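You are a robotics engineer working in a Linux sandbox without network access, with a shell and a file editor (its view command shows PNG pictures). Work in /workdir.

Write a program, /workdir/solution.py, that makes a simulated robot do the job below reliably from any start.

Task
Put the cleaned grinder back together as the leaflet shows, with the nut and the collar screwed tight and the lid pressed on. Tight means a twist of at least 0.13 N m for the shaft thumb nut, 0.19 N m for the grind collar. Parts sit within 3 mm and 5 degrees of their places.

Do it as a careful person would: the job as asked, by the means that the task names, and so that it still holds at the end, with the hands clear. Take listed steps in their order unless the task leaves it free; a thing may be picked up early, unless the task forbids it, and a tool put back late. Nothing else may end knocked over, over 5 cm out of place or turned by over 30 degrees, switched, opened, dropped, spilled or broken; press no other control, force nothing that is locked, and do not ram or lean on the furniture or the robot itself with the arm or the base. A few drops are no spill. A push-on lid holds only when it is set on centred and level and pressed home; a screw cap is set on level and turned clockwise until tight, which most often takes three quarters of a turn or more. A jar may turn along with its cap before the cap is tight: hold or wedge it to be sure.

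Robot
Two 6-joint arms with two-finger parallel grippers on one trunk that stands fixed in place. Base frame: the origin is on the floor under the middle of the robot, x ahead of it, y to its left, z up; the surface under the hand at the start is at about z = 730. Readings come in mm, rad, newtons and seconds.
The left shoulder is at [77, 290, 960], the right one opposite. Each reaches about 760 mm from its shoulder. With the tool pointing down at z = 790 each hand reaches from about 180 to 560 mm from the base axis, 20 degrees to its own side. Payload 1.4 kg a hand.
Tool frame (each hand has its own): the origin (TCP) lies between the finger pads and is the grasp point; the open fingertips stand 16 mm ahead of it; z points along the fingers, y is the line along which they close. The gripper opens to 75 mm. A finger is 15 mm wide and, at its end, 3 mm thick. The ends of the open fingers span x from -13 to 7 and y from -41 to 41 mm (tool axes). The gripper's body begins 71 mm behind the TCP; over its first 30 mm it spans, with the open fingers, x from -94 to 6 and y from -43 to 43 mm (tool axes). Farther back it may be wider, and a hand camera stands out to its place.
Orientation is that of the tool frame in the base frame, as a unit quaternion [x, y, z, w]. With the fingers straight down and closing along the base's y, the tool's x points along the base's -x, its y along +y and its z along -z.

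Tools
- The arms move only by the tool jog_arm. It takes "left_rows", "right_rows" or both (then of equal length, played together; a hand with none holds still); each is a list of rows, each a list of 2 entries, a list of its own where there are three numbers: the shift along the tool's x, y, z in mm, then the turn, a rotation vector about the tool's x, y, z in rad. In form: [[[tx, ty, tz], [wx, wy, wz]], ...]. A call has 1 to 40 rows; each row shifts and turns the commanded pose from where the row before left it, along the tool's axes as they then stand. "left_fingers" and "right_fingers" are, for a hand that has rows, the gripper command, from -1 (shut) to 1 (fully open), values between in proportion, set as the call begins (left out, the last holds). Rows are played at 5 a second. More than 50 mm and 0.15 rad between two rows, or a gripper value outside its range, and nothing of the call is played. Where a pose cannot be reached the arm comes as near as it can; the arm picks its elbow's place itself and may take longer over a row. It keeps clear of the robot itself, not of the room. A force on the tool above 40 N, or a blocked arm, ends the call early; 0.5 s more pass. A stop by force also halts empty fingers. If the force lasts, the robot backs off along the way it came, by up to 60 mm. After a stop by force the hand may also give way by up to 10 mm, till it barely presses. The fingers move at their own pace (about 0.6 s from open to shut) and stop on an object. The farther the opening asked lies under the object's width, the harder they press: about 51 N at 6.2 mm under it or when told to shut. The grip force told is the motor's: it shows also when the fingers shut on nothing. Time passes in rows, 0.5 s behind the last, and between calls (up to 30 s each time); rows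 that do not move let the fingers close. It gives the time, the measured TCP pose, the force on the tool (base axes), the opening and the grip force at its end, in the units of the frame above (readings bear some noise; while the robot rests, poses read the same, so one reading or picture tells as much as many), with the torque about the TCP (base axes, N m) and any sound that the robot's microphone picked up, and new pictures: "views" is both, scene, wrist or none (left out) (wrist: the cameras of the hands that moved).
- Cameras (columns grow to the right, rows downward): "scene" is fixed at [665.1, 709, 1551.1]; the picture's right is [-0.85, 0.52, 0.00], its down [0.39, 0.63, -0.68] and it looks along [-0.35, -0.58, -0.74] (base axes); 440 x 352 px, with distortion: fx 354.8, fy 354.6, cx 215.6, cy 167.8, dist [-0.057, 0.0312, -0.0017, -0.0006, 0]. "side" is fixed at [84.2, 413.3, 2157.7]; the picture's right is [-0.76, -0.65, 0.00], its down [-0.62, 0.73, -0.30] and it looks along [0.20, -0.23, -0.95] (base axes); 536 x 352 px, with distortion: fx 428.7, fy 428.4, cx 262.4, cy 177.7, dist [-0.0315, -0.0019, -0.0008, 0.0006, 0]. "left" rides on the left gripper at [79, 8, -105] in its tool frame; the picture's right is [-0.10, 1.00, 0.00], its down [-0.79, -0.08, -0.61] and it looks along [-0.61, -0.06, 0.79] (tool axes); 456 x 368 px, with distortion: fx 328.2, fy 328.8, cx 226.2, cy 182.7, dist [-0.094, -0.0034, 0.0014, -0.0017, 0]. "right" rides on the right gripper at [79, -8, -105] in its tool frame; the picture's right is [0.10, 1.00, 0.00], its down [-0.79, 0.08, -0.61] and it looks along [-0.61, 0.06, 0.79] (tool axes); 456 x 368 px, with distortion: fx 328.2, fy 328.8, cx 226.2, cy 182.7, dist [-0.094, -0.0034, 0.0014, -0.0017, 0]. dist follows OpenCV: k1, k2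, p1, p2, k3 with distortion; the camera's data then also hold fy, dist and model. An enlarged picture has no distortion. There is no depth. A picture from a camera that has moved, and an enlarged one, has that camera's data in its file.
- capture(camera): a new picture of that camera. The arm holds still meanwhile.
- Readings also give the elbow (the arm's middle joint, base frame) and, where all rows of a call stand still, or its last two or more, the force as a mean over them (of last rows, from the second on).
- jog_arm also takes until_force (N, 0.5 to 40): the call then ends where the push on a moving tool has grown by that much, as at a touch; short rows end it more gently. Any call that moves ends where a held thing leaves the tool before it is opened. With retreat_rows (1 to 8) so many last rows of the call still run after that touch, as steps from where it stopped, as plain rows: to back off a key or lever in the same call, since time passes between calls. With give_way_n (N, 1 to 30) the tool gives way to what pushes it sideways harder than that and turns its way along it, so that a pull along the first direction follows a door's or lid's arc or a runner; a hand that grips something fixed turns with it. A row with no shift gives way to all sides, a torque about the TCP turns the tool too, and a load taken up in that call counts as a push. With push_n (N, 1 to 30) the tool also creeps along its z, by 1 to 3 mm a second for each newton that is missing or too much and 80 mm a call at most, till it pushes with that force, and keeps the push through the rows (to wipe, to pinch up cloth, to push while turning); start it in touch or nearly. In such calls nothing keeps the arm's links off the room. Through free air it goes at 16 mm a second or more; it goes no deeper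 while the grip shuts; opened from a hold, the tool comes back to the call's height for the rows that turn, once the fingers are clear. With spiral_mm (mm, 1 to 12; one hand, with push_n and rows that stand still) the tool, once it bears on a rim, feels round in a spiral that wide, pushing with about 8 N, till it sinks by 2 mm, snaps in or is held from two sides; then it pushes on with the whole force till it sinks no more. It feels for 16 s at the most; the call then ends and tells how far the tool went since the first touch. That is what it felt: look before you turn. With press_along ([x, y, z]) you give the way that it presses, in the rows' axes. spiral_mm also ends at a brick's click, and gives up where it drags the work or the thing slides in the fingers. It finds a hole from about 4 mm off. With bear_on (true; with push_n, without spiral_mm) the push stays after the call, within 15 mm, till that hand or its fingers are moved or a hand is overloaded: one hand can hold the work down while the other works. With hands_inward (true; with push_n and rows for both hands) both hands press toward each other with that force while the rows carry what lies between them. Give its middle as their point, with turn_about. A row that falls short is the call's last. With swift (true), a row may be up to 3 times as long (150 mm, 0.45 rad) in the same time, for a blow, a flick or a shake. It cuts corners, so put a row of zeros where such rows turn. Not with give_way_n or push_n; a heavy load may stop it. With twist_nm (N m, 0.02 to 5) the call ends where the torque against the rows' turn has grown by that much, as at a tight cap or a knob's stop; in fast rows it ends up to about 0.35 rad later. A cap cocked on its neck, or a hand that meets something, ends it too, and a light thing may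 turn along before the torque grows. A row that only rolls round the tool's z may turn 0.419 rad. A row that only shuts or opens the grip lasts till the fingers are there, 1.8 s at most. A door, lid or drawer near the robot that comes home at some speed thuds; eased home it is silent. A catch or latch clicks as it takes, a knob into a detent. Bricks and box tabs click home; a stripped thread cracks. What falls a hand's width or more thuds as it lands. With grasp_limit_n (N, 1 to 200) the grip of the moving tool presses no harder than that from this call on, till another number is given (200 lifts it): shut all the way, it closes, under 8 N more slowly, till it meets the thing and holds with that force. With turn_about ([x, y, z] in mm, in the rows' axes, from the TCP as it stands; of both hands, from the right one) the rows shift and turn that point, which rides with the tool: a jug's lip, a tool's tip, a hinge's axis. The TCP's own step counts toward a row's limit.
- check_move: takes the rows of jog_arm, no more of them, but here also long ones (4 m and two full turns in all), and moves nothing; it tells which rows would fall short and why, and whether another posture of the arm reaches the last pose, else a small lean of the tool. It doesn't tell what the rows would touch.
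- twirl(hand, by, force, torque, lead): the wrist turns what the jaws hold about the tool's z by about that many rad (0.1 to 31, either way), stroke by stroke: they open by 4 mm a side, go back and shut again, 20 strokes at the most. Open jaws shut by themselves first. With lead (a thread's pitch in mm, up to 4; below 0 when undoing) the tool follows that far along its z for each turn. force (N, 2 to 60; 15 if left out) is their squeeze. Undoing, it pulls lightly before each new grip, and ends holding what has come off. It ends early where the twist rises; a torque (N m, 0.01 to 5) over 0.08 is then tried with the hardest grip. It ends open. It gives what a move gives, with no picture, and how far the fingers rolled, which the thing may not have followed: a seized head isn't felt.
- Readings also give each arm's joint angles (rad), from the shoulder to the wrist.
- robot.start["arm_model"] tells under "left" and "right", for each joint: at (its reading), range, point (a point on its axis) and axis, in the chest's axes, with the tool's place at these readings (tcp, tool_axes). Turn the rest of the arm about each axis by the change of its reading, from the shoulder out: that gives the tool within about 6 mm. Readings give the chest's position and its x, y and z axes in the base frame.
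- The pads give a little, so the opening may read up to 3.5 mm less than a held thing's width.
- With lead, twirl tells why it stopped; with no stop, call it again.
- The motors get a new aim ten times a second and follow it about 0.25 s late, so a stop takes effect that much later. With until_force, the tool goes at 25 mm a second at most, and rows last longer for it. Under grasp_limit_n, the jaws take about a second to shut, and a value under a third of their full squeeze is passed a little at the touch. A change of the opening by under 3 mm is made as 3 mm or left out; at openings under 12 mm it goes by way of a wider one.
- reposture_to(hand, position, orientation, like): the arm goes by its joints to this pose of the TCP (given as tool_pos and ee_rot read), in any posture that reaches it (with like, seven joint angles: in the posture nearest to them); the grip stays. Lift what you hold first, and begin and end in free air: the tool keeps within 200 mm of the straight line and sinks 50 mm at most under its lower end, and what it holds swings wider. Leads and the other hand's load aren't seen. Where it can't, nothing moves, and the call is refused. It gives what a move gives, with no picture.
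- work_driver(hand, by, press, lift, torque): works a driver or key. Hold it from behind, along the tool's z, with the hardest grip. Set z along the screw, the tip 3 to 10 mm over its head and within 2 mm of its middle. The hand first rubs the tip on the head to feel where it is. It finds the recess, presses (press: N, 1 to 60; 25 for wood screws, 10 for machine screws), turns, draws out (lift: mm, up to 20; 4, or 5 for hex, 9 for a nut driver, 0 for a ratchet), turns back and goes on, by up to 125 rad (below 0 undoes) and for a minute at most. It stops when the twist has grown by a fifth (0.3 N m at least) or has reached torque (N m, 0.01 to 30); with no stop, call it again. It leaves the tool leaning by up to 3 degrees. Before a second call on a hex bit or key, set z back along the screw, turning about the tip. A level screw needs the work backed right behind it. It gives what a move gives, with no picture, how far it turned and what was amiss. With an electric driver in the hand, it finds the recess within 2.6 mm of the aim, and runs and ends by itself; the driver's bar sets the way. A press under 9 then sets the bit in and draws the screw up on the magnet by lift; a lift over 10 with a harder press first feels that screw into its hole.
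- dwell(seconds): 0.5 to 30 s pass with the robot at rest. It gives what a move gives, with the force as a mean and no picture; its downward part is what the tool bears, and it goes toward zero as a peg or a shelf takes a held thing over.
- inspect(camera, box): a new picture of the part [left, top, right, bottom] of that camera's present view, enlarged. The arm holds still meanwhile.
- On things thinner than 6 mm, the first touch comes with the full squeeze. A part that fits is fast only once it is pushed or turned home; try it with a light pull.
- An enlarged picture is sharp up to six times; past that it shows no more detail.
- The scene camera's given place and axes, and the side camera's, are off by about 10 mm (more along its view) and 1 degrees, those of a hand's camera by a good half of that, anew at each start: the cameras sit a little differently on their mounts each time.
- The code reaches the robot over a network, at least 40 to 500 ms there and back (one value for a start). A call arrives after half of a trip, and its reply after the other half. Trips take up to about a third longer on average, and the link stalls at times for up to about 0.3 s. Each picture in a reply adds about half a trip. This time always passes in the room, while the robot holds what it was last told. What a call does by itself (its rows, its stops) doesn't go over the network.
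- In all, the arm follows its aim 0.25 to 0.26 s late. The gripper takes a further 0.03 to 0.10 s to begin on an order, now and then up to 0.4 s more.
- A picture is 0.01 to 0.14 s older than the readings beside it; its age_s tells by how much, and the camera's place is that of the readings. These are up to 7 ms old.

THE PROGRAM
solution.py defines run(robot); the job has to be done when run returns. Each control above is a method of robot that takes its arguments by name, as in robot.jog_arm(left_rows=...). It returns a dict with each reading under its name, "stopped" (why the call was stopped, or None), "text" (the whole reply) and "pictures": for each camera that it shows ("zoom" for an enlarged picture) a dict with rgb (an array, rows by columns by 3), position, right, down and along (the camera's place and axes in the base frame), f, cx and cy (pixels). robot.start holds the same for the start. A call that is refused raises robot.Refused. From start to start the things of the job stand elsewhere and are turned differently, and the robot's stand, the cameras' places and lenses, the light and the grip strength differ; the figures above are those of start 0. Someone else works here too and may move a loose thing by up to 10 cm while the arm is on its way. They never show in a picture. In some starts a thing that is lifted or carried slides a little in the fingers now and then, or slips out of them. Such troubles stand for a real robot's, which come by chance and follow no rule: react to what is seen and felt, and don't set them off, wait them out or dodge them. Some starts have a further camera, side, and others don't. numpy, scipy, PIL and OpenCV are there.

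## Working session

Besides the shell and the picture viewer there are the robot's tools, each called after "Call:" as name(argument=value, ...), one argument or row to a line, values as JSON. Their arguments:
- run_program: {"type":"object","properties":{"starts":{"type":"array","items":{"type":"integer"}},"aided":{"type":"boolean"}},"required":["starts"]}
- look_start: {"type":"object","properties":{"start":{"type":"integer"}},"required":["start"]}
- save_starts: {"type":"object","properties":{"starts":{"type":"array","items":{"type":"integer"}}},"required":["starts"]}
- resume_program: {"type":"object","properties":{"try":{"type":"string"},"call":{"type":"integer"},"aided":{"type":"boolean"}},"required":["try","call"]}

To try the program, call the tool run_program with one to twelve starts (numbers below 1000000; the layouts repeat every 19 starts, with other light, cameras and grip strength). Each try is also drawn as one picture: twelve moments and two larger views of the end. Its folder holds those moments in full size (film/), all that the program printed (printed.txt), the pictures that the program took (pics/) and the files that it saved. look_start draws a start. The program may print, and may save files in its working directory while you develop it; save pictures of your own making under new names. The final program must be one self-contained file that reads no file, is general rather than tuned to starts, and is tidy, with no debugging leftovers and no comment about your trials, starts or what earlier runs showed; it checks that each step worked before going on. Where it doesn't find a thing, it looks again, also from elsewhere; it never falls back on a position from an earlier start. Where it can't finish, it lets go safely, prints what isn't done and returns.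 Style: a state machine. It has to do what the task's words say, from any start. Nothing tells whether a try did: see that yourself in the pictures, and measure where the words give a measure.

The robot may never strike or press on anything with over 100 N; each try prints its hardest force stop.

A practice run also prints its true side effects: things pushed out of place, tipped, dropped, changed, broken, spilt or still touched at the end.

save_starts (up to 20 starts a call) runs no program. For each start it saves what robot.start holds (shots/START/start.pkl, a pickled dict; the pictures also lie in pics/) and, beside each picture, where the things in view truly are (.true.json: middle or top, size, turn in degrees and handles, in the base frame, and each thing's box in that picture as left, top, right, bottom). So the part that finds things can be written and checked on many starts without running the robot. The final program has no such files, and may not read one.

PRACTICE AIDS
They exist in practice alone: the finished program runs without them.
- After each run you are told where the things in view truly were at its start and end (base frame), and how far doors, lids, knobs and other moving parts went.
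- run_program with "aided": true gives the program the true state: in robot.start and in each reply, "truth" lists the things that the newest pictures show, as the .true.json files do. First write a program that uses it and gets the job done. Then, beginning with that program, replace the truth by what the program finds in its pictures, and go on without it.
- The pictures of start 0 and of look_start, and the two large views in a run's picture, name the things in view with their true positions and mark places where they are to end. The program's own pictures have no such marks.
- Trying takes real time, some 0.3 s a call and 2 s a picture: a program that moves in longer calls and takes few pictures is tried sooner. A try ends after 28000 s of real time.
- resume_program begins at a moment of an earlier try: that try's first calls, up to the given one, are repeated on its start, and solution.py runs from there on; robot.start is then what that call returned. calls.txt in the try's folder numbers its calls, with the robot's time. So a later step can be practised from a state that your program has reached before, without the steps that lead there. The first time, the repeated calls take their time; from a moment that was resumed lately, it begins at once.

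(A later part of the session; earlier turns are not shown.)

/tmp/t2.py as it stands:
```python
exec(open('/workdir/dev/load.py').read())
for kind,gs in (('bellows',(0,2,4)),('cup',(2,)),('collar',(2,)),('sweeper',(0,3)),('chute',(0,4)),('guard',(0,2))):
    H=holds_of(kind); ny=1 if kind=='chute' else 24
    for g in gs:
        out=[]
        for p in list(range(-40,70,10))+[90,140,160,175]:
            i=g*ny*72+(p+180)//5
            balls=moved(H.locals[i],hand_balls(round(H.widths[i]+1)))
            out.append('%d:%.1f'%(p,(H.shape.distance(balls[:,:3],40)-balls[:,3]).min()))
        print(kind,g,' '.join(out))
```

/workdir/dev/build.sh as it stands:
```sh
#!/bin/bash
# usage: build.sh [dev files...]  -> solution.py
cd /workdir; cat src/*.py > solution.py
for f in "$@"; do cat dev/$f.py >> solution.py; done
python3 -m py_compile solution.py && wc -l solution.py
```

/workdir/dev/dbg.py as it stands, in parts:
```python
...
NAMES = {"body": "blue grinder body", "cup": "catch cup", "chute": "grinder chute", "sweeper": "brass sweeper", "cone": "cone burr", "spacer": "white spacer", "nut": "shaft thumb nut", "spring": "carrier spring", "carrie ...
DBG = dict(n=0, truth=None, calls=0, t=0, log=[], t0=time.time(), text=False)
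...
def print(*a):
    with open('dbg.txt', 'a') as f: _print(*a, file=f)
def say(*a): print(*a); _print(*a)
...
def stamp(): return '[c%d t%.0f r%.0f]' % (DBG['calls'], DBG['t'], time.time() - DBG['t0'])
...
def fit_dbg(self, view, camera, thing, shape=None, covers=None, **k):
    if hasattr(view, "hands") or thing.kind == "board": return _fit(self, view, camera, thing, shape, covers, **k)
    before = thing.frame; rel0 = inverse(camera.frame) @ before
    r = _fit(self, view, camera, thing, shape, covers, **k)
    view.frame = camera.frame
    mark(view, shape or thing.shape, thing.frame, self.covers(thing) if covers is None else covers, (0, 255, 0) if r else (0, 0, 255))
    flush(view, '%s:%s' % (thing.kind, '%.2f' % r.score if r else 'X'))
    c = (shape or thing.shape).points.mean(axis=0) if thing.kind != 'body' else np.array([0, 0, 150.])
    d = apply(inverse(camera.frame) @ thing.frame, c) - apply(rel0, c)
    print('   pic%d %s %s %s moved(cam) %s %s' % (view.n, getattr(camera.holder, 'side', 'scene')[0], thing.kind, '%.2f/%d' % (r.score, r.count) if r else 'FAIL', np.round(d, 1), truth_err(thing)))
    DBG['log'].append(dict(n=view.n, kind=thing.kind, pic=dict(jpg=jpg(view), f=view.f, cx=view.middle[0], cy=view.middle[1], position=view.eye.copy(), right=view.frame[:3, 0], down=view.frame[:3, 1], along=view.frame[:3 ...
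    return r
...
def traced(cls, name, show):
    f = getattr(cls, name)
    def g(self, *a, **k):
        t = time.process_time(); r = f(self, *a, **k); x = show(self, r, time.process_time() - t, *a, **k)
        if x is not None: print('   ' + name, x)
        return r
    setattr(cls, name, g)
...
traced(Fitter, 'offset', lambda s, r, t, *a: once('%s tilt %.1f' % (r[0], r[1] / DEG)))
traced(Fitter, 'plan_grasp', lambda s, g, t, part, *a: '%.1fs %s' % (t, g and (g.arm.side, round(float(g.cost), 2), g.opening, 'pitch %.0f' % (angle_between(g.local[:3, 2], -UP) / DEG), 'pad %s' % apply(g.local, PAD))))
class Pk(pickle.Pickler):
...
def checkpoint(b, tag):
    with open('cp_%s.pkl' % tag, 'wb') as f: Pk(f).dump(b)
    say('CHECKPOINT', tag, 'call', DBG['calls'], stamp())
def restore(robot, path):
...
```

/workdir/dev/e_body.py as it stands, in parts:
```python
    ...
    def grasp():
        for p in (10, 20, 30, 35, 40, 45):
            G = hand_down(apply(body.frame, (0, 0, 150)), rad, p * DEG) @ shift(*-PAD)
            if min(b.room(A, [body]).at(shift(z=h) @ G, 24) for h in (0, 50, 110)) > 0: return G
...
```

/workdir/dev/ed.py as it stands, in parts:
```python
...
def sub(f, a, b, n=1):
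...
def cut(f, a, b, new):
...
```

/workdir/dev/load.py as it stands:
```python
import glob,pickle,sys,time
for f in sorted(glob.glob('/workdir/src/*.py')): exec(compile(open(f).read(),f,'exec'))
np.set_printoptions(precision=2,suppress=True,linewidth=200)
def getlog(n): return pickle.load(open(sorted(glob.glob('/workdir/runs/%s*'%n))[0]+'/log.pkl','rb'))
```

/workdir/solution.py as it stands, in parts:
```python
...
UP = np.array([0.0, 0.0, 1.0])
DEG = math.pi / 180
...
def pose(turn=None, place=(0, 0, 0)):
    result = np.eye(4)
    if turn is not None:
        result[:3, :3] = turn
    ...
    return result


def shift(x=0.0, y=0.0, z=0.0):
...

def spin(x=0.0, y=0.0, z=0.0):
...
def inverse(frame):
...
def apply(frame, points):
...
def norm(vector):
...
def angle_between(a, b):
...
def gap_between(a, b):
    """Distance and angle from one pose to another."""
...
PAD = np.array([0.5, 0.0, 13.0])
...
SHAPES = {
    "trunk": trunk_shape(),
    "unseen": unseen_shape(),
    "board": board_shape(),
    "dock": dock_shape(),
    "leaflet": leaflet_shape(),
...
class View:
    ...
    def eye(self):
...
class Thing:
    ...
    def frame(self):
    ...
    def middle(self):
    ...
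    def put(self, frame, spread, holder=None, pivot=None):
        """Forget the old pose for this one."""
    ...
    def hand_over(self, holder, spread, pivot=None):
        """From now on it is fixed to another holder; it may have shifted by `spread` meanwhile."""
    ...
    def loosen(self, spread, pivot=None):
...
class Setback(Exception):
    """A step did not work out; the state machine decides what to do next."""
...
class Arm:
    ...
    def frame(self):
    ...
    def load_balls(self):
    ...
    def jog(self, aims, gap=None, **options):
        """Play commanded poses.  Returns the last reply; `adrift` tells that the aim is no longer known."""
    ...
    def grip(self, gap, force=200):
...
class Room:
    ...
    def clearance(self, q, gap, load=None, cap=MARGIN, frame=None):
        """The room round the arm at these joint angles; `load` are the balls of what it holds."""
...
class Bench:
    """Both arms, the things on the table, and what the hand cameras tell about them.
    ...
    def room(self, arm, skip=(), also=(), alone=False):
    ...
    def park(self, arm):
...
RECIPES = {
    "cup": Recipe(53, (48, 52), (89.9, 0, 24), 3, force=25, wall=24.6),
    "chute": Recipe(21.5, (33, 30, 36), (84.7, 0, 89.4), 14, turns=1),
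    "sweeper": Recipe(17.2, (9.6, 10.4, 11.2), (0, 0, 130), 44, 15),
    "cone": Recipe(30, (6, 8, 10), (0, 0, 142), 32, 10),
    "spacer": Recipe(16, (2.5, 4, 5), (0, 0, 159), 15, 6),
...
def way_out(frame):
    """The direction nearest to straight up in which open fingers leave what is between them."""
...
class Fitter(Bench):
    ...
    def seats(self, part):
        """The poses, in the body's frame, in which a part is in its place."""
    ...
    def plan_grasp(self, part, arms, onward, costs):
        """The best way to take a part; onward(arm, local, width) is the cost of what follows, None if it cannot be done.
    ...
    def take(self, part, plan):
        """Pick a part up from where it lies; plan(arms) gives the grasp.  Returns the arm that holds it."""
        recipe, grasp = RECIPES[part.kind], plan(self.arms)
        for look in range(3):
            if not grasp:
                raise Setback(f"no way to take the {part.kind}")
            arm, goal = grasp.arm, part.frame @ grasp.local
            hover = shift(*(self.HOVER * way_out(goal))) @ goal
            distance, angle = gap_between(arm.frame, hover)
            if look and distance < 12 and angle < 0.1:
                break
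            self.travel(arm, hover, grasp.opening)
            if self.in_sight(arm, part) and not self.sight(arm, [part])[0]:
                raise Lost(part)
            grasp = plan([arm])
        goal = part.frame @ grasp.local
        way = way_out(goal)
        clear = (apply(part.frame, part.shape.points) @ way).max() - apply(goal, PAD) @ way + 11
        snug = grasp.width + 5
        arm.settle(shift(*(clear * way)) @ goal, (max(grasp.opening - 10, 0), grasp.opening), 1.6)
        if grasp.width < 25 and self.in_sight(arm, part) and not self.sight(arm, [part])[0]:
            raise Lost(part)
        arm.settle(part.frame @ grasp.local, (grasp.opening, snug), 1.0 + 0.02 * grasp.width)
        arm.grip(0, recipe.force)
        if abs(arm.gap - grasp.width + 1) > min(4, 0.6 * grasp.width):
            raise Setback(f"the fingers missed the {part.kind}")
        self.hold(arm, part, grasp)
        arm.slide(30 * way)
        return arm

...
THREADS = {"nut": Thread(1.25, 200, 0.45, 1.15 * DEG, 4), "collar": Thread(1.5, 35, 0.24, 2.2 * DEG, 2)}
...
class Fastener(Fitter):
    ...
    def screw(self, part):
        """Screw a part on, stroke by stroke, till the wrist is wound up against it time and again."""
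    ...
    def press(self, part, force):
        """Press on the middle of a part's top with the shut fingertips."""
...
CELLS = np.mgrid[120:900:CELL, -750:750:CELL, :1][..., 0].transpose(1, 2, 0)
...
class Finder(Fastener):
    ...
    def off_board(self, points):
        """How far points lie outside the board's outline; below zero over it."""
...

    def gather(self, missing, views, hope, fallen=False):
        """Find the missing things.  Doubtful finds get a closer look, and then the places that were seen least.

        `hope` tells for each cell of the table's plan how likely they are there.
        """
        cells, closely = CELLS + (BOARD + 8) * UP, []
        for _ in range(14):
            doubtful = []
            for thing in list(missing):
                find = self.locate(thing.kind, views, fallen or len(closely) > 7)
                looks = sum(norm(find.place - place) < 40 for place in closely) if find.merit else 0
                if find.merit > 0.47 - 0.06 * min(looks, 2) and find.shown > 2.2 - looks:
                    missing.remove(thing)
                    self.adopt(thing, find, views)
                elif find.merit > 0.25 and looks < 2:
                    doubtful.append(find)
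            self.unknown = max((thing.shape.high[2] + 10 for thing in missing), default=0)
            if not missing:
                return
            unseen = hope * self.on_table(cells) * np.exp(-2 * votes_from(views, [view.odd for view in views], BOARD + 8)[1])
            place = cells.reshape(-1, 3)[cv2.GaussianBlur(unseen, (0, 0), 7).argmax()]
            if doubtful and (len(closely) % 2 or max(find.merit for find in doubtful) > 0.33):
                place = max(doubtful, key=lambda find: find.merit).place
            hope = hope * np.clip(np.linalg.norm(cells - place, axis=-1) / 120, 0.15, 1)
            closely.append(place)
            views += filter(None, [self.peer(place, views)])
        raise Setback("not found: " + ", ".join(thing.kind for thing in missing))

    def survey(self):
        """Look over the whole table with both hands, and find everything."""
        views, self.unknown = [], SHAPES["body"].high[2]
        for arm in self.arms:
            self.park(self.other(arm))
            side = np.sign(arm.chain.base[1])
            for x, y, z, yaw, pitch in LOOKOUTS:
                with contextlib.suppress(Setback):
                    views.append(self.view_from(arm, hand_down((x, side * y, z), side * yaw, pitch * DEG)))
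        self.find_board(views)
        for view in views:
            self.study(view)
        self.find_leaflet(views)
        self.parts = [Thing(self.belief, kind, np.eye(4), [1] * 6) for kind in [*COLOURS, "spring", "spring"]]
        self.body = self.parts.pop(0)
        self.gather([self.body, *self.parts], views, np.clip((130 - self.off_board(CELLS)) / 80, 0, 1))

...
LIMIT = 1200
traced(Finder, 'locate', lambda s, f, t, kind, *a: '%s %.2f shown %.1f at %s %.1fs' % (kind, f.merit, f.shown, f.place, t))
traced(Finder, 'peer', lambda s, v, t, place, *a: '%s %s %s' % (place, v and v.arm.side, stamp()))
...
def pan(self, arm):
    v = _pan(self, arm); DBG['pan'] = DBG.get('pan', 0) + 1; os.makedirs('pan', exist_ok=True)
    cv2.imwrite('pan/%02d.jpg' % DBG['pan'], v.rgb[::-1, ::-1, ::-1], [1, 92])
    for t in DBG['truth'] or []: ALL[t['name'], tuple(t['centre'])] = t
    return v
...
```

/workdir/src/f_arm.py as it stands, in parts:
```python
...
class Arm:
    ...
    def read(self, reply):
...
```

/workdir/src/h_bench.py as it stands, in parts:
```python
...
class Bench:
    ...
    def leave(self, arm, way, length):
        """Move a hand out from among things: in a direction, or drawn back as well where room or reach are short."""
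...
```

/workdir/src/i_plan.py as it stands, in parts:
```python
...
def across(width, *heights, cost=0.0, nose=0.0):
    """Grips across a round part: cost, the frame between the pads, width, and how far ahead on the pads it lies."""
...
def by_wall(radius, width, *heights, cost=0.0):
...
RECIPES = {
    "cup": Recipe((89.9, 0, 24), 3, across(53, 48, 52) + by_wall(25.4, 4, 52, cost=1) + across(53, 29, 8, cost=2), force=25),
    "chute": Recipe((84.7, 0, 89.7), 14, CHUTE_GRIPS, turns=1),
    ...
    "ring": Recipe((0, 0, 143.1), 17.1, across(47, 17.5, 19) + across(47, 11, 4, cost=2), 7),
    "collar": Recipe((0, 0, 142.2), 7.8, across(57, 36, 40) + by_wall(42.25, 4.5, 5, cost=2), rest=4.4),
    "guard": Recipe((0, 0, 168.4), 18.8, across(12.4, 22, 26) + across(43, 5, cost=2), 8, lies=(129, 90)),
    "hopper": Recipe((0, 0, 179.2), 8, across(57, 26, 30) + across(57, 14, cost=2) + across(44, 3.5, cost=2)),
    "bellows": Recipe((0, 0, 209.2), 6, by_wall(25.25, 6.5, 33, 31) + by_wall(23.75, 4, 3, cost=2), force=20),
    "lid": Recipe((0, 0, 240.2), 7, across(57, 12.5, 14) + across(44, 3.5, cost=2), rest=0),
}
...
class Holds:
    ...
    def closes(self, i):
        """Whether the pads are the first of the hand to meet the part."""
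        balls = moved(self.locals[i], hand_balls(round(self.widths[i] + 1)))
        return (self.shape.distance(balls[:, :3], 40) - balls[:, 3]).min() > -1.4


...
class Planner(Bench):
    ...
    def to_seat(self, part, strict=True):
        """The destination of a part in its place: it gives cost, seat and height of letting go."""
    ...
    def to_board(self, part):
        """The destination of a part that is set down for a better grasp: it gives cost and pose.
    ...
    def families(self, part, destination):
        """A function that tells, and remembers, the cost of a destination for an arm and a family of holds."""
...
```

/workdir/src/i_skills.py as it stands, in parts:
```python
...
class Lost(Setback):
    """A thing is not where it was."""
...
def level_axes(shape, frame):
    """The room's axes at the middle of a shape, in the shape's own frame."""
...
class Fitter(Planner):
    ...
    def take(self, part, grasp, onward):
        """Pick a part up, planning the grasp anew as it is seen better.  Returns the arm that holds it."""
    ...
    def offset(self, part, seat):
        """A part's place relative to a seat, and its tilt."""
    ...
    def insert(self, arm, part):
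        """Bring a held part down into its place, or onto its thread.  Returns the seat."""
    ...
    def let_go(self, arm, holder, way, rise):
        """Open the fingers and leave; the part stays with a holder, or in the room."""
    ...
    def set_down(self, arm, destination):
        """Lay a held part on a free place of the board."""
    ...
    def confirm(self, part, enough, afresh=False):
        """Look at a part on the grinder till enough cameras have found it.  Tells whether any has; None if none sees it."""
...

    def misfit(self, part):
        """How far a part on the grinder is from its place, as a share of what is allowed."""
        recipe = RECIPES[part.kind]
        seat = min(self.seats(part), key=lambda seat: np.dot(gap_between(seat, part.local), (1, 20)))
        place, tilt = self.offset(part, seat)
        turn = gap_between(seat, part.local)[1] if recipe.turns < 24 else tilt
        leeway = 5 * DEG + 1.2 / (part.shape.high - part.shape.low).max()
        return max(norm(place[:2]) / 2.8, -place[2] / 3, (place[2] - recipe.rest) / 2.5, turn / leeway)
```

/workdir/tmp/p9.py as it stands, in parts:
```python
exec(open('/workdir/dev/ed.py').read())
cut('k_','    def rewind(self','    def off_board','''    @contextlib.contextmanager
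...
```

```bash
cd /workdir; cat > /tmp/e3.py <<'EOF'
exec(open('/workdir/dev/ed.py').read())
sub('src/i_plan.py', 'by_wall(25.4, 4, 52, cost=1)', 'by_wall(24.4, 4.2, 53, cost=1)')
sub('src/i_plan.py', 'by_wall(42.25, 4.5, 5, cost=2)', 'by_wall(41.6, 4.8, 5, cost=2)')
sub('src/i_plan.py', 'by_wall(25.25, 6.5, 33, 31) + by_wall(23.75, 4, 3, cost=2)', 'by_wall(24.3, 7.4, 33.5) + by_wall(22.8, 4.4, 2, cost=2)')
sub('src/i_plan.py', 'across(44, 3.5, cost=2), rest=0)', 'across(44, 3.5, cost=2))')
sub('src/i_plan.py', '.min() > -1.4', '.min() > -1.3')
EOF
python3 /tmp/e3.py; python3 /tmp/t2.py | head -5; cat dev/sv.py; cat dev/ed.py
```

```text
bellows 0 -40:-2.9 -30:-2.9 -20:-3.0 -10:-2.6 0:-2.7 10:-1.6 20:-1.3 30:-0.5 40:-0.6 50:-2.0 60:-2.6 90:-3.3 140:-3.4 160:-3.0 175:-3.2
bellows 2 -40:-3.4 -30:-2.9 -20:-3.1 -10:-3.6 0:-3.6 10:-3.2 20:-3.5 30:-3.7 40:-3.4 50:-3.5 60:-3.6 90:-3.3 140:-2.5 160:-2.1 175:-1.1
exec(open('/workdir/dev/load.py').read())
def surveys(): return sorted(glob.glob('/workdir/runs/*/survey.pkl'))
def getsurvey(n):
    d=pickle.load(open([f for f in surveys() if f.endswith('start%d/survey.pkl'%n)][-1],'rb'))
    for v in d['views']: v['rgb']=cv2.imdecode(v['png'],1)
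    return d
_s=open('/workdir/dev/dbg.py').read(); exec(_s[_s.index('NAMES ='):_s.index('DBG =')])
STARTS=[int(f.split('start')[-1].split('/')[0]) for f in surveys()]
class Fake:
    class Refused(Exception): pass
    def __init__(s,start): s.start=start
    def check_move(s,**k): return {}
def offline(n,cls=None):
    d=getsurvey(n); b=(cls or Finder)(Fake(d['start'])); views=[]
    for e in d['views']:
        arm=b.arms[e['side']=='right']; arm.read(e['reply']); T=e['told']
        v=View(dict(rgb=e['rgb'],f=e['f'],cx=e['cx'],cy=e['cy'],position=T[:3,3],right=T[:3,0],down=T[:3,1],along=T[:3,2])); v.arm=arm
        arm.note(T@inverse(arm.camera.anchor)); v.frame=arm.camera.frame; views.append(b.overlook(arm,v))
    b.truth=d['truth']
    return b,views
def rewind(b,v):
    with b.back_at(v): pass
Finder.rewind=rewind
def draw(v,items,scale=1):
    im=np.ascontiguousarray(v.rgb[...,::-1]).copy()
    for shape,frame,col in items:
        p,_=v.edges(shape,frame,getattr(v,'hands',[]))
        for u in v.project(apply(frame,p)): cv2.circle(im,tuple((u*16).astype(int)),14,col,-1,cv2.LINE_AA,4)
    return cv2.resize(im[::-1,::-1],None,fx=scale,fy=scale,interpolation=cv2.INTER_AREA)
def grid(ims,cols,path='tmp/a.png'):
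    ims=list(ims)+[ims[0]*0]*(-len(ims)%cols); cv2.imwrite('/workdir/'+path,np.vstack([np.hstack(ims[i:i+cols]) for i in range(0,len(ims),cols)]))
import os; os.chdir('/workdir')
def sub(f, a, b, n=1):
    f = f if '/' in f else [os.path.join('src', x) for x in sorted(os.listdir('src')) if x.startswith(f)][0]
    s=open(f).read(); assert a in s, (f, a[:80]); open(f,'w').write(s.replace(a,b) if n==0 else s.replace(a,b,n))
def cut(f, a, b, new):
    f = f if '/' in f else [os.path.join('src', x) for x in sorted(os.listdir('src')) if x.startswith(f)][0]
    s=open(f).read(); i=s.index(a); j=s.index(b,i) if b else len(s); open(f,'w').write(s[:i]+new+s[j:])Traceback (most recent call last):
  File "/tmp/t2.py", line 8, in <module>
    balls=moved(H.locals[i],hand_balls(round(H.widths[i]+1)))
                ~~~~~~~~^^^
IndexError: index 6940 is out of bounds for axis 0 with size 6912
```

```bash
cd /workdir; cat > src/l_job.py <<'EOF'


# ---------------------------------------------------------------- the state machine

class Job(Finder):
    """The state machine.  Each state is a method that does one step and returns the next state."""

    PATIENCE = 14
    LID_FORCE = 30.0

    def __init__(self, robot):
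        super().__init__(robot)
        self.parts, self.done, self.missing = [], [], []
        self.part, self.direct, self.misplaced, self.troubles = None, False, False, 0

    def run(self):
        state = self.decide
        while state:
            try:
                state = state()
            except (Setback, self.robot.Refused, np.linalg.LinAlgError) as setback:
                state = self.meet(setback, state)

    def meet(self, setback, state):
        """A step did not work out: note what follows from that."""
        print(f"Setback: {setback}.")
        self.troubles += 1
        if isinstance(setback, Lost):
            self.lose(setback.thing)
        if state == self.seat and self.body not in self.missing:
            self.direct = False
        for arm in self.arms:
            if arm.errand is not None:
                arm.spoilt.append(arm.errand)
            arm.errand = None
        return self.recover if self.troubles <= self.PATIENCE else self.give_up

    def decide(self):
        """Choose the next state from how things stand."""
        if self.troubles > self.PATIENCE:
            return self.give_up
        if not self.parts:
            return self.look_over
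        if self.missing:
            return self.search
        if not self.part:
            return self.choose
        if self.part.holder in self.arms:
            return self.seat if self.direct else self.lay_aside
        return self.check if self.part.holder is self.body and not self.misplaced else self.fetch

    def look_over(self):
        self.survey()
        return self.decide

    def search(self):
        self.gather()
        return self.decide

    def choose(self):
        """Go on to the leaflet's next part."""
        left = [part for part in self.parts if part not in self.done]
        if not left:
            return self.finish
        self.part, self.troubles = min(left, key=lambda part: list(RECIPES).index(part.kind)), 0
        for arm in self.arms:
            arm.spoilt = []
        return self.decide

    def fetch(self):
        """Take the part: to its seat if a grasp leads there well, else to a better place on the board."""
        part = self.part
        onward = self.families(part, self.to_seat(part))
        grasp, self.direct = self.plan_grasp(part, part.frame, self.arms, onward), True
        if not grasp or grasp.cost > 6:
            aside = self.families(part, self.to_board(part))
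            detour = self.plan_grasp(part, part.frame, self.arms, aside)
            if detour and (not grasp or detour.cost + 1.5 < grasp.cost):
                grasp, onward, self.direct = detour, aside, False
        if not grasp:
            raise Setback(f"no way to take the {part.kind}") if part.holder else Lost(part)
        self.take(part, grasp, onward)
        self.misplaced = False
        return self.decide

    def lay_aside(self):
        self.troubles += 1
        self.set_down(self.part.holder, self.to_board(self.part))
        return self.decide

    def seat(self):
        part, arm, recipe = self.part, self.part.holder, RECIPES[self.part.kind]
        seat = self.insert(arm, part)
        height = self.offset(part, seat)[0][2] if recipe.rest else 0
        self.let_go(arm, self.body, self.body.frame[:3, 2], max(35, recipe.guide + 15))
        self.expect(part, seat @ shift(z=height))
        return self.decide

    def expect(self, part, local):
        """A part should now lie on the grinder in about this pose."""
        turn = 1 if RECIPES[part.kind].turns == 24 else 0.05
        part.put(self.body.frame @ local, (1, 1, 3, 0.04, 0.04, turn), self.body)

    def check(self):
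        """See whether the part sits in its place; a doubt gets a second opinion from other sides."""
        part = self.part
        found = self.confirm(part, 2)
        if found and self.misfit(part) > 1:
            part.loosen((1.5, 1.5, 3, 0.06, 0.06, 0.1), level_axes(part.shape, np.eye(4)))
            found = self.confirm(part, 2, True)
        if found is False:
            raise Lost(part)
        if self.misfit(part) > 1:
            self.misplaced = True
            raise Setback(f"the {part.kind} is not in its place")
        return self.tighten if part.kind in THREADS else self.press_lid if part.kind == "lid" else self.tick

    def tighten(self):
        self.screw(self.part)
        return self.tick

    def press_lid(self):
        self.press(self.part, self.LID_FORCE)
        return self.tick

    def tick(self):
        print(f"The {self.part.kind} is in its place.")
        self.done.append(self.part)
        self.part = None
        return self.decide

    def recover(self):
        """See what the hands still hold, and bring them out into free air."""
        for arm in self.arms:
            arm.jog([arm.aim] * 3)
            if arm.load and arm.gap < 0.5 * arm.width:
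                self.note_fall(arm)
            if self.room(arm, alone=True).clearance(arm.q, arm.gap, arm.load_balls()) < 8:
                if not arm.load:
                    arm.grip(max(arm.gap + 6, 13))
                on_body = self.part and norm((self.body.frame[:3, 3] - arm.frame[:3, 3])[:2]) < 100
                self.leave(arm, self.body.frame[:3, 2] if on_body else way_out(arm.frame), 45)
        return self.decide

    def note_fall(self, arm):
        """A part has left the fingers: over its seat it may have fallen in."""
        part, arm.load = arm.load, None
        part.hand_over(None, [1] * 6)
        seat = self.nearest_seat(part)
        if norm(self.offset(part, seat)[0][:2]) < 8:
            self.expect(part, seat @ shift(z=RECIPES[part.kind].rest))
        else:
            self.lose(part)

    def give_up(self):
        """Lay down what is held, get clear, and tell what is left."""
        for arm in self.arms:
            with contextlib.suppress(Setback, self.robot.Refused):
                if arm.load:
                    self.set_down(arm, self.to_board(arm.load))
        left = [part.kind for part in self.parts if part not in self.done] or ["everything"]
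        print("Not done: " + ", ".join(sorted(left, key=[*RECIPES, "everything"].index)) + ".")
        return self.finish

    def finish(self):
        for arm in self.arms * 2:
            with contextlib.suppress(Setback, self.robot.Refused):
                self.park(arm)
        return None


def run(robot):
    Job(robot).run()
EOF
cat > /tmp/e4.py <<'EOF'
exec(open('/workdir/dev/ed.py').read())
sub('src/i_skills.py', '''    def misfit(self, part):''', '''    def nearest_seat(self, part):
        local = inverse(self.body.frame) @ part.frame
        return min(self.seats(part), key=lambda seat: np.dot(gap_between(seat, local), (1, 20)))

    def misfit(self, part):''')
sub('src/i_skills.py', '''        recipe = RECIPES[part.kind]
        seat = min(self.seats(part), key=lambda seat: np.dot(gap_between(seat, part.local), (1, 20)))
''', '''        recipe, seat = RECIPES[part.kind], self.nearest_seat(part)
''')
cut('k_', '    def gather(self, missing', '        cells, closely', '''    def gather(self):
        """Find the missing things.  Doubtful finds get a closer look, and then the places that were seen least.

        `hope` tells for each cell of the table's plan how likely they are there.
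        """
        missing, views, hope = self.missing, self.views, self.hope
''')
sub('k_', 'views, fallen or len(closely) > 7)', 'views, bool(self.part) or len(views) > 19)')
sub('k_', '''            if not missing:
                return
''', '''            if not missing:
                return views.clear()
''')
sub('k_', '''        raise Setback("not found: "''', '''        self.hope = np.sqrt(self.hope)
        del views[:-10]
        raise Setback("not found: "''')
sub('k_', '"""Look over the whole table with both hands, and find everything."""', '"""Look over the whole table with both hands, and find the board and the leaflet."""')
cut('k_', '        self.gather([self.body, *self.parts]', None, '''        self.missing, self.views = [self.body, *self.parts], views
        self.hope = np.clip((130 - self.off_board(CELLS)) / 80, 0, 1)

    def lose(self, thing):
        """A thing has been moved or has fallen; it is to be sought round the place where it was."""
        self.hope = np.exp(-0.5 * (np.linalg.norm(CELLS[..., :2] - thing.middle[:2], axis=-1) / 90) ** 2) + 0.01
        if thing in self.things:
            self.things.remove(thing)
            self.missing.append(thing)
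''')
sub('dev/dbg.py', "traced(Fitter, 'plan_grasp', lambda s, g, t, part, *a: '%.1fs %s' % (t, g and (g.arm.side, round(float(g.cost), 2), g.opening, 'pitch %.0f' % (angle_between(g.local[:3, 2], -UP) / DEG), 'pad %s' % apply(g.local, PAD))))",
 "traced(Planner, 'plan_grasp', lambda s, g, t, part, F, *a: None if norm(F - part.frame) > 1e-6 else '%.1fs %s' % (t, g and (g.arm.side, round(float(g.cost), 2), float(g.width), float(g.opening), 'pitch %.0f/%.0f' % (angle_between((F @ g.local)[:3, 2], -UP) / DEG, angle_between(g.local[:3, 2], -UP) / DEG), 'pad %s' % apply(g.local, PAD))))")
EOF
python3 /tmp/e4.py
cat > dev/e_job.py <<'EOF'

LIMIT = 5400
STOP_AFTER = None
traced(Finder, 'locate', lambda s, f, t, kind, *a: '%s %.2f shown %.1f at %s %.1fs' % (kind, f.merit, f.shown, f.place, t))
traced(Finder, 'peer', lambda s, v, t, place, *a: '%s %s %s' % (place, v and v.arm.side, stamp()))
traced(Fitter, 'misfit', lambda s, r, t, part: '%.2f true %s' % (r, true_rel(s, part.kind)))
traced(Fitter, 'confirm', lambda s, r, t, *a: '%s' % r)
ALL = {}
_pan = Bench.panorama
def pan(self, arm):
    v = _pan(self, arm); DBG['pan'] = DBG.get('pan', 0) + 1; os.makedirs('pan', exist_ok=True)
    cv2.imwrite('pan/%02d.jpg' % DBG['pan'], v.rgb[::-1, ::-1, ::-1], [1, 92])
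    return v
Bench.panorama = pan
def true_rel(b, kind):
    T = DBG['truth'] or []
    for t in T:
        if t['name'] == NAMES['body']: DBG['tb'] = t
    tb = DBG.get('tb')
    if not tb: return ''
    R = spin(z=(tb['yaw'] - 90) * DEG)[:3, :3] if tb['tilt'] < 1 else b.body.frame[:3, :3]; S = SHAPES[kind]
    return [(np.round((np.array(t['centre']) - tb['centre']) @ R + (38.7, 0, 87 - (S.low[2] + S.high[2]) / 2), 1).tolist(), t['tilt']) for t in T if t['name'] == NAMES[kind] and norm(np.subtract(t['centre'], tb['centre'])[:2]) < 90]
def staged(name):
    f = getattr(Job, name)
    def g(self):
        print('== %s %s %s' % (name, self.part and self.part.kind, stamp()))
        if name == 'choose':
            with open('cp_%02d.pkl' % len(self.done), 'wb') as h: Pk(h).dump(self)
            print('CHECKPOINT', len(self.done), 'call', DBG['calls'] + DBG.get('base', 0))
            if STOP_AFTER is not None and len(self.done) >= STOP_AFTER: return None
        if name in ('give_up', 'finish'): say(name, len(self.done), stamp())
        return f(self)
    setattr(Job, name, g)
for name in 'look_over search choose fetch lay_aside seat check tighten press_lid recover give_up finish'.split(): staged(name)
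_meet = Job.meet
def meet(self, setback, state):
    say('! %s: %s %s' % (self.part and self.part.kind, str(setback)[:90], stamp())); print(''.join(traceback.format_tb(setback.__traceback__)[2:][-3:])[:700])
    return _meet(self, setback, state)
Job.meet = meet
def work(robot): Job(robot).run()
EOF
cat > dev/x.py <<'EOF'
STOP_AFTER = 3
LIMIT = 1800
EOF
dev/build.sh dbg e_common e_job x; python3 -m pyflakes solution.py 2>/dev/null | head
```

```text
2854 solution.py
```

```bash
cd /workdir; cat > dev/x.py <<'EOF'
STOP_AFTER = 2
LIMIT = 1500
EOF
dev/build.sh dbg e_common e_job x
```

```text
2854 solution.py
```

Call:
run_program(
  starts=[0,2,3,8,9,11],
  aided=true,
)

```text
start 0: the program ran to its end; ended at 578 s after 374 calls; force stops 0; side effects: none; picture: runs/037_start0/film.png
truly, at the start (base frame, mm): blue grinder body middle [488.0, 5.0, 827.0], turned 82.0 degrees; catch cup middle [401.0, 115.0, 769.0], turned -82.0 degrees; grinder chute middle [319.0, 210.0, 757.0], turned -172.0 degrees; brass sweeper middle [320.0, 375.0, 746.0], turned 147.0 degrees; cone burr middle [455.0, 465.0, 738.0], turned -162.0 degrees; white spacer middle [414.0, 368.0, 750.0], turned -89.0 degrees; carrier spring middle [436.0, 204.0, 747.0], turned 21.0 degrees; carrier spring middle [381.0, 213.0, 747.0], turned 127.0 degrees; carrier spring middle [420.0, 168.0, 747.0], turned 62.0 degrees; red burr carrier middle [509.0, 194.0, 752.0], turned -105.0 degrees; ring burr middle [599.0, 362.0, 750.0], turned 119.0 degrees; orange bean guard middle [535.0, -393.0, 755.0], turned -7.0 degrees; blue hopper middle [407.0, -345.0, 758.0], turned 101.0 degrees; rubber bellows middle [596.0, -112.0, 759.0], turned -8.0 degrees; shaft thumb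 nut middle [499.0, 344.0, 746.0], turned -7.0 degrees; grind collar middle [379.0, -141.0, 762.0], turned 137.0 degrees
truly, at the end (base frame, mm): blue grinder body middle [488.0, 5.0, 827.0], turned 82.0 degrees; catch cup middle [537.0, -1.0, 793.0], turned -89.0 degrees; grinder chute middle [520.0, 1.0, 848.0], turned 82.0 degrees; brass sweeper middle [320.0, 375.0, 746.0], turned 147.0 degrees; cone burr middle [455.0, 465.0, 738.0], turned -162.0 degrees; white spacer middle [414.0, 368.0, 750.0], turned -89.0 degrees; carrier spring middle [436.0, 204.0, 747.0], turned 21.0 degrees; carrier spring middle [381.0, 213.0, 747.0], turned 127.0 degrees; carrier spring middle [420.0, 168.0, 747.0], turned 62.0 degrees; red burr carrier middle [509.0, 194.0, 752.0], turned -105.0 degrees; ring burr middle [599.0, 362.0, 750.0], turned 119.0 degrees; orange bean guard middle [535.0, -393.0, 755.0], turned -7.0 degrees; rubber bellows middle [596.0, -112.0, 759.0], turned -8.0 degrees; shaft thumb nut middle [499.0, 344.0, 746.0], turned -7.0 degrees; grind collar middle [379.0, -141.0, 762.0], turned 137.0 degrees; walnut bellows lid middle [593.0, -291.0, 749.0], turned 159.0 degrees
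! chute: the chute does not go in [c249 t424 r541]
[c374 t578 r669]

start 2: the program ran to its end; ended at 297 s after 183 calls; force stops 0; side effects: none; picture: runs/037_start2/film.png
truly, at the start (base frame, mm): blue grinder body middle [336.0, -18.0, 822.0], turned -105.0 degrees; catch cup middle [499.0, 49.0, 769.0], turned -75.0 degrees; grinder chute middle [257.0, 111.0, 741.0], turned -151.0 degrees; brass sweeper middle [609.0, 326.0, 746.0], turned 51.0 degrees; cone burr middle [598.0, 236.0, 748.0], turned -168.0 degrees; white spacer middle [430.0, 370.0, 750.0], turned -90.0 degrees; carrier spring middle [426.0, 240.0, 747.0], turned 47.0 degrees; carrier spring middle [488.0, 166.0, 747.0], turned -54.0 degrees; carrier spring middle [435.0, 164.0, 747.0], turned -15.0 degrees; red burr carrier middle [550.0, 165.0, 752.0], turned -90.0 degrees; ring burr middle [482.0, 381.0, 751.0], turned 176.0 degrees; orange bean guard middle [603.0, -283.0, 755.0], turned -24.0 degrees; blue hopper middle [324.0, -309.0, 758.0], turned -168.0 degrees; rubber bellows middle [479.0, -175.0, 759.0], turned 61.0 degrees; shaft thumb nut middle [547.0, 401.0, 746.0], turned -128.0 degrees; grind collar middle [365.0, -155.0, 762.0], turned -90.0 degrees
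truly, at the end (base frame, mm): blue grinder body middle [336.0, -18.0, 822.0], turned -105.0 degrees; catch cup middle [290.0, -4.0, 785.0], turned -87.0 degrees; grinder chute middle [303.0, -8.0, 841.0], turned -105.0 degrees; brass sweeper middle [609.0, 326.0, 746.0], turned 51.0 degrees; cone burr middle [598.0, 236.0, 748.0], turned -168.0 degrees; white spacer middle [430.0, 370.0, 750.0], turned -90.0 degrees; carrier spring middle [426.0, 240.0, 747.0], turned 47.0 degrees; carrier spring middle [488.0, 166.0, 747.0], turned -54.0 degrees; carrier spring middle [435.0, 164.0, 747.0], turned -15.0 degrees; red burr carrier middle [550.0, 165.0, 752.0], turned -90.0 degrees; ring burr middle [482.0, 381.0, 751.0], turned 176.0 degrees; orange bean guard middle [603.0, -283.0, 755.0], turned -24.0 degrees; blue hopper middle [324.0, -309.0, 758.0], turned -168.0 degrees; rubber bellows middle [479.0, -175.0, 759.0], turned 61.0 degrees; shaft thumb nut middle [547.0, 401.0, 746.0], turned -128.0 degrees; grind collar middle [365.0, -155.0, 762.0], turned -90.0 degrees
! cup: no clear way for the left arm [c81 t127 r200]
[c183 t295 r412]

start 3: the program ran to its end; ended at 503 s after 418 calls; force stops 0; side effects: none; picture: runs/037_start3/film.png
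truly, at the start (base frame, mm): blue grinder body middle [286.0, 77.0, 822.0], turned -86.0 degrees; catch cup middle [345.0, 211.0, 769.0], turned 178.0 degrees; grinder chute middle [260.0, 258.0, 757.0], turned 22.0 degrees; brass sweeper middle [311.0, 603.0, 736.0], turned 32.0 degrees; cone burr middle [230.0, 364.0, 744.0], turned -80.0 degrees; white spacer middle [380.0, 470.0, 750.0], turned -90.0 degrees; carrier spring middle [446.0, 339.0, 747.0], turned -164.0 degrees; carrier spring middle [434.0, 221.0, 747.0], turned 31.0 degrees; carrier spring middle [499.0, 285.0, 747.0], turned 176.0 degrees; red burr carrier middle [487.0, 222.0, 752.0], turned -89.0 degrees; ring burr middle [436.0, 512.0, 751.0], turned 156.0 degrees; orange bean guard middle [546.0, -207.0, 755.0], turned 74.0 degrees; blue hopper middle [307.0, -318.0, 758.0], turned -91.0 degrees; rubber bellows middle [413.0, -107.0, 759.0], turned 75.0 degrees; shaft thumb nut middle [341.0, 422.0, 746.0], turned 95.0 degrees; grind collar middle [462.0, 14.0, 762.0], turned 60.0 degrees
truly, at the end (base frame, mm): blue grinder body middle [286.0, 77.0, 822.0], turned -86.0 degrees; catch cup middle [238.0, 74.0, 785.0], turned -160.0 degrees; grinder chute middle [252.0, 75.0, 841.0], turned -86.0 degrees; brass sweeper middle [311.0, 603.0, 736.0], turned 32.0 degrees; cone burr middle [230.0, 364.0, 744.0], turned -80.0 degrees; white spacer middle [380.0, 470.0, 750.0], turned -90.0 degrees; carrier spring middle [446.0, 339.0, 747.0], turned -164.0 degrees; carrier spring middle [434.0, 221.0, 747.0], turned 31.0 degrees; carrier spring middle [499.0, 285.0, 747.0], turned 176.0 degrees; red burr carrier middle [487.0, 222.0, 752.0], turned -89.0 degrees; ring burr middle [436.0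, 512.0, 751.0], turned 156.0 degrees; orange bean guard middle [546.0, -207.0, 755.0], turned 74.0 degrees; blue hopper middle [307.0, -318.0, 758.0], turned -91.0 degrees; rubber bellows middle [413.0, -107.0, 759.0], turned 75.0 degrees; shaft thumb nut middle [341.0, 422.0, 746.0], turned 95.0 degrees; grind collar middle [462.0, 14.0, 762.0], turned 60.0 degrees
! None: not found: ring [c111 t156 r288]
! None: not found: ring [c165 t210 r355]
! None: not found: ring [c215 t257 r405]
! None: not found: ring [c270 t306 r456]
! None: not found: ring [c318 t352 r497]
[c418 t503 r625]

start 8: the program ran to its end; ended at 322 s after 300 calls; force stops 0; side effects: none; picture: runs/037_start8/film.png
truly, at the start (base frame, mm): blue grinder body middle [567.0, -31.0, 822.0], turned 8.0 degrees; catch cup middle [494.0, 117.0, 769.0], turned 87.0 degrees; grinder chute middle [226.0, 22.0, 755.0], turned 134.0 degrees; brass sweeper middle [231.0, 357.0, 743.0], turned -121.0 degrees; cone burr middle [439.0, 322.0, 748.0], turned -63.0 degrees; white spacer middle [380.0, 420.0, 750.0], turned -90.0 degrees; carrier spring middle [380.0, 173.0, 747.0], turned -120.0 degrees; carrier spring middle [319.0, 229.0, 747.0], turned 142.0 degrees; carrier spring middle [425.0, 198.0, 747.0], turned -99.0 degrees; red burr carrier middle [487.0, 234.0, 752.0], turned -84.0 degrees; ring burr middle [438.0, 490.0, 741.0], turned -110.0 degrees; orange bean guard middle [393.0, -228.0, 755.0], turned 13.0 degrees; blue hopper middle [241.0, -233.0, 758.0], turned -170.0 degrees; rubber bellows middle [409.0, -78.0, 759.0], turned -114.0 degrees; shaft thumb nut middle [244.0, 438.0, 746.0], turned -176.0 degrees; grind collar middle [306.0, -134.0, 762.0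], turned -12.0 degrees
truly, at the end (base frame, mm): blue grinder body middle [567.0, -31.0, 822.0], turned 8.0 degrees; catch cup middle [569.0, -82.0, 788.0], turned 88.0 degrees; grinder chute middle [574.0, -63.0, 843.0], turned 8.0 degrees; brass sweeper middle [231.0, 357.0, 743.0], turned -121.0 degrees; cone burr middle [439.0, 322.0, 748.0], turned -63.0 degrees; white spacer middle [380.0, 420.0, 750.0], turned -90.0 degrees; carrier spring middle [380.0, 173.0, 747.0], turned -120.0 degrees; carrier spring middle [319.0, 229.0, 747.0], turned 142.0 degrees; carrier spring middle [425.0, 198.0, 747.0], turned -99.0 degrees; red burr carrier middle [487.0, 234.0, 752.0], turned -84.0 degrees; ring burr middle [438.0, 490.0, 741.0], turned -110.0 degrees; orange bean guard middle [393.0, -228.0, 755.0], turned 13.0 degrees; blue hopper middle [241.0, -233.0, 758.0], turned -170.0 degrees; rubber bellows middle [409.0, -78.0, 759.0], turned -114.0 degrees; shaft thumb nut middle [244.0, 438.0, 746.0], turned -176.0 degrees; grind collar middle [306.0, -134.0, 762.0], turned -12.0 degrees
[c300 t322 r464]

start 9: the program ran to its end; ended at 246 s after 163 calls; force stops 0; side effects: gr chute is still touched; picture: runs/037_start9/film.png
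truly, at the start (base frame, mm): blue grinder body middle [427.0, -105.0, 827.0], turned -90.0 degrees; catch cup middle [373.0, 54.0, 769.0], turned 101.0 degrees; grinder chute middle [277.0, 129.0, 755.0], turned 22.0 degrees; brass sweeper middle [317.0, 382.0, 736.0], turned -91.0 degrees; cone burr middle [270.0, 322.0, 738.0], turned 90.0 degrees; white spacer middle [430.0, 270.0, 750.0], turned -90.0 degrees; carrier spring middle [486.0, 38.0, 747.0], turned 138.0 degrees; carrier spring middle [395.0, 128.0, 747.0], turned -54.0 degrees; red burr carrier middle [501.0, 134.0, 752.0], turned 65.0 degrees; ring burr middle [275.0, 185.0, 747.0], turned 178.0 degrees; orange bean guard middle [564.0, -485.0, 755.0], turned 152.0 degrees; blue hopper middle [331.0, -398.0, 758.0], turned -61.0 degrees; rubber bellows middle [618.0, -252.0, 757.0], turned -179.0 degrees; shaft thumb nut middle [296.0, 278.0, 746.0], turned 81.0 degrees; grind collar middle [365.0, -255.0, 762.0], turned -90.0 degrees; walnut bellows lid middle [567.0, -392.0, 749.0], turned 155.0 degrees
truly, at the end (base frame, mm): blue grinder body middle [427.0, -105.0, 827.0], turned -90.0 degrees; catch cup middle [375.0, -105.0, 793.0], turned 152.0 degrees; grinder chute middle [394.0, -104.0, 849.0], turned -91.0 degrees; brass sweeper middle [317.0, 382.0, 736.0], turned -91.0 degrees; cone burr middle [270.0, 322.0, 738.0], turned 90.0 degrees; white spacer middle [430.0, 270.0, 750.0], turned -90.0 degrees; carrier spring middle [486.0, 38.0, 747.0], turned 138.0 degrees; carrier spring middle [395.0, 128.0, 747.0], turned -54.0 degrees; red burr carrier middle [501.0, 134.0, 752.0], turned 65.0 degrees; ring burr middle [275.0, 185.0, 747.0], turned 178.0 degrees; orange bean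 guard middle [564.0, -485.0, 755.0], turned 152.0 degrees; blue hopper middle [331.0, -398.0, 758.0], turned -61.0 degrees; rubber bellows middle [618.0, -252.0, 757.0], turned -179.0 degrees; shaft thumb nut middle [296.0, 278.0, 746.0], turned 81.0 degrees; grind collar middle [365.0, -255.0, 762.0], turned -90.0 degrees; walnut bellows lid middle [567.0, -392.0, 749.0], turned 155.0 degrees
! cup: the right arm was stopped: stopped in row 4 (right hand): the held thing left the tool; th [c86 t131 r205]
[c163 t245 r346]

start 11: the program ran to its end; ended at 280 s after 190 calls; force stops 0; side effects: none; picture: runs/037_start11/film.png
truly, at the start (base frame, mm): blue grinder body middle [377.0, -5.0, 827.0], turned -90.0 degrees; catch cup middle [352.0, 194.0, 769.0], turned -95.0 degrees; grinder chute middle [494.0, -8.0, 757.0], turned 177.0 degrees; brass sweeper middle [221.0, 369.0, 741.0], turned 139.0 degrees; cone burr middle [314.0, 322.0, 748.0], turned -79.0 degrees; white spacer middle [380.0, 370.0, 750.0], turned -90.0 degrees; carrier spring middle [339.0, 262.0, 747.0], turned -48.0 degrees; carrier spring middle [455.0, 119.0, 747.0], turned 48.0 degrees; carrier spring middle [389.0, 141.0, 747.0], turned -172.0 degrees; red burr carrier middle [482.0, 179.0, 752.0], turned -169.0 degrees; ring burr middle [492.0, 410.0, 751.0], turned -111.0 degrees; orange bean guard middle [227.0, -267.0, 751.0], turned 127.0 degrees; blue hopper middle [357.0, -307.0, 758.0], turned -165.0 degrees; rubber bellows middle [435.0, -216.0, 759.0], turned 87.0 degrees; shaft thumb nut middle [222.0, 292.0, 736.0], turned -46.0 degrees; grind collar middle [328.0, -134.0, 762.0], turned -72.0 degrees
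truly, at the end (base frame, mm): blue grinder body middle [377.0, -5.0, 827.0], turned -90.0 degrees; catch cup middle [326.0, -6.0, 793.0], turned -59.0 degrees; grinder chute middle [344.0, -5.0, 848.0], turned -90.0 degrees; brass sweeper middle [221.0, 369.0, 741.0], turned 139.0 degrees; cone burr middle [314.0, 322.0, 748.0], turned -79.0 degrees; white spacer middle [380.0, 370.0, 750.0], turned -90.0 degrees; carrier spring middle [339.0, 262.0, 747.0], turned -48.0 degrees; carrier spring middle [455.0, 119.0, 747.0], turned 48.0 degrees; carrier spring middle [389.0, 141.0, 747.0], turned -172.0 degrees; red burr carrier middle [482.0, 179.0, 752.0], turned -169.0 degrees; ring burr middle [492.0, 410.0, 751.0], turned -111.0 degrees; orange bean guard middle [227.0, -267.0, 751.0], turned 127.0 degrees; blue hopper middle [357.0, -307.0, 758.0], turned -165.0 degrees; rubber bellows middle [435.0, -216.0, 759.0], turned 87.0 degrees; shaft thumb nut middle [222.0, 292.0, 736.0], turned -46.0 degrees; grind collar middle [328.0, -134.0, 762.0], turned -72.0 degrees
! chute: no clear way for the left arm [c116 t169 r273]
! chute: no clear way for the left arm [c136 t197 r303]
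[c190 t280 r404]
```

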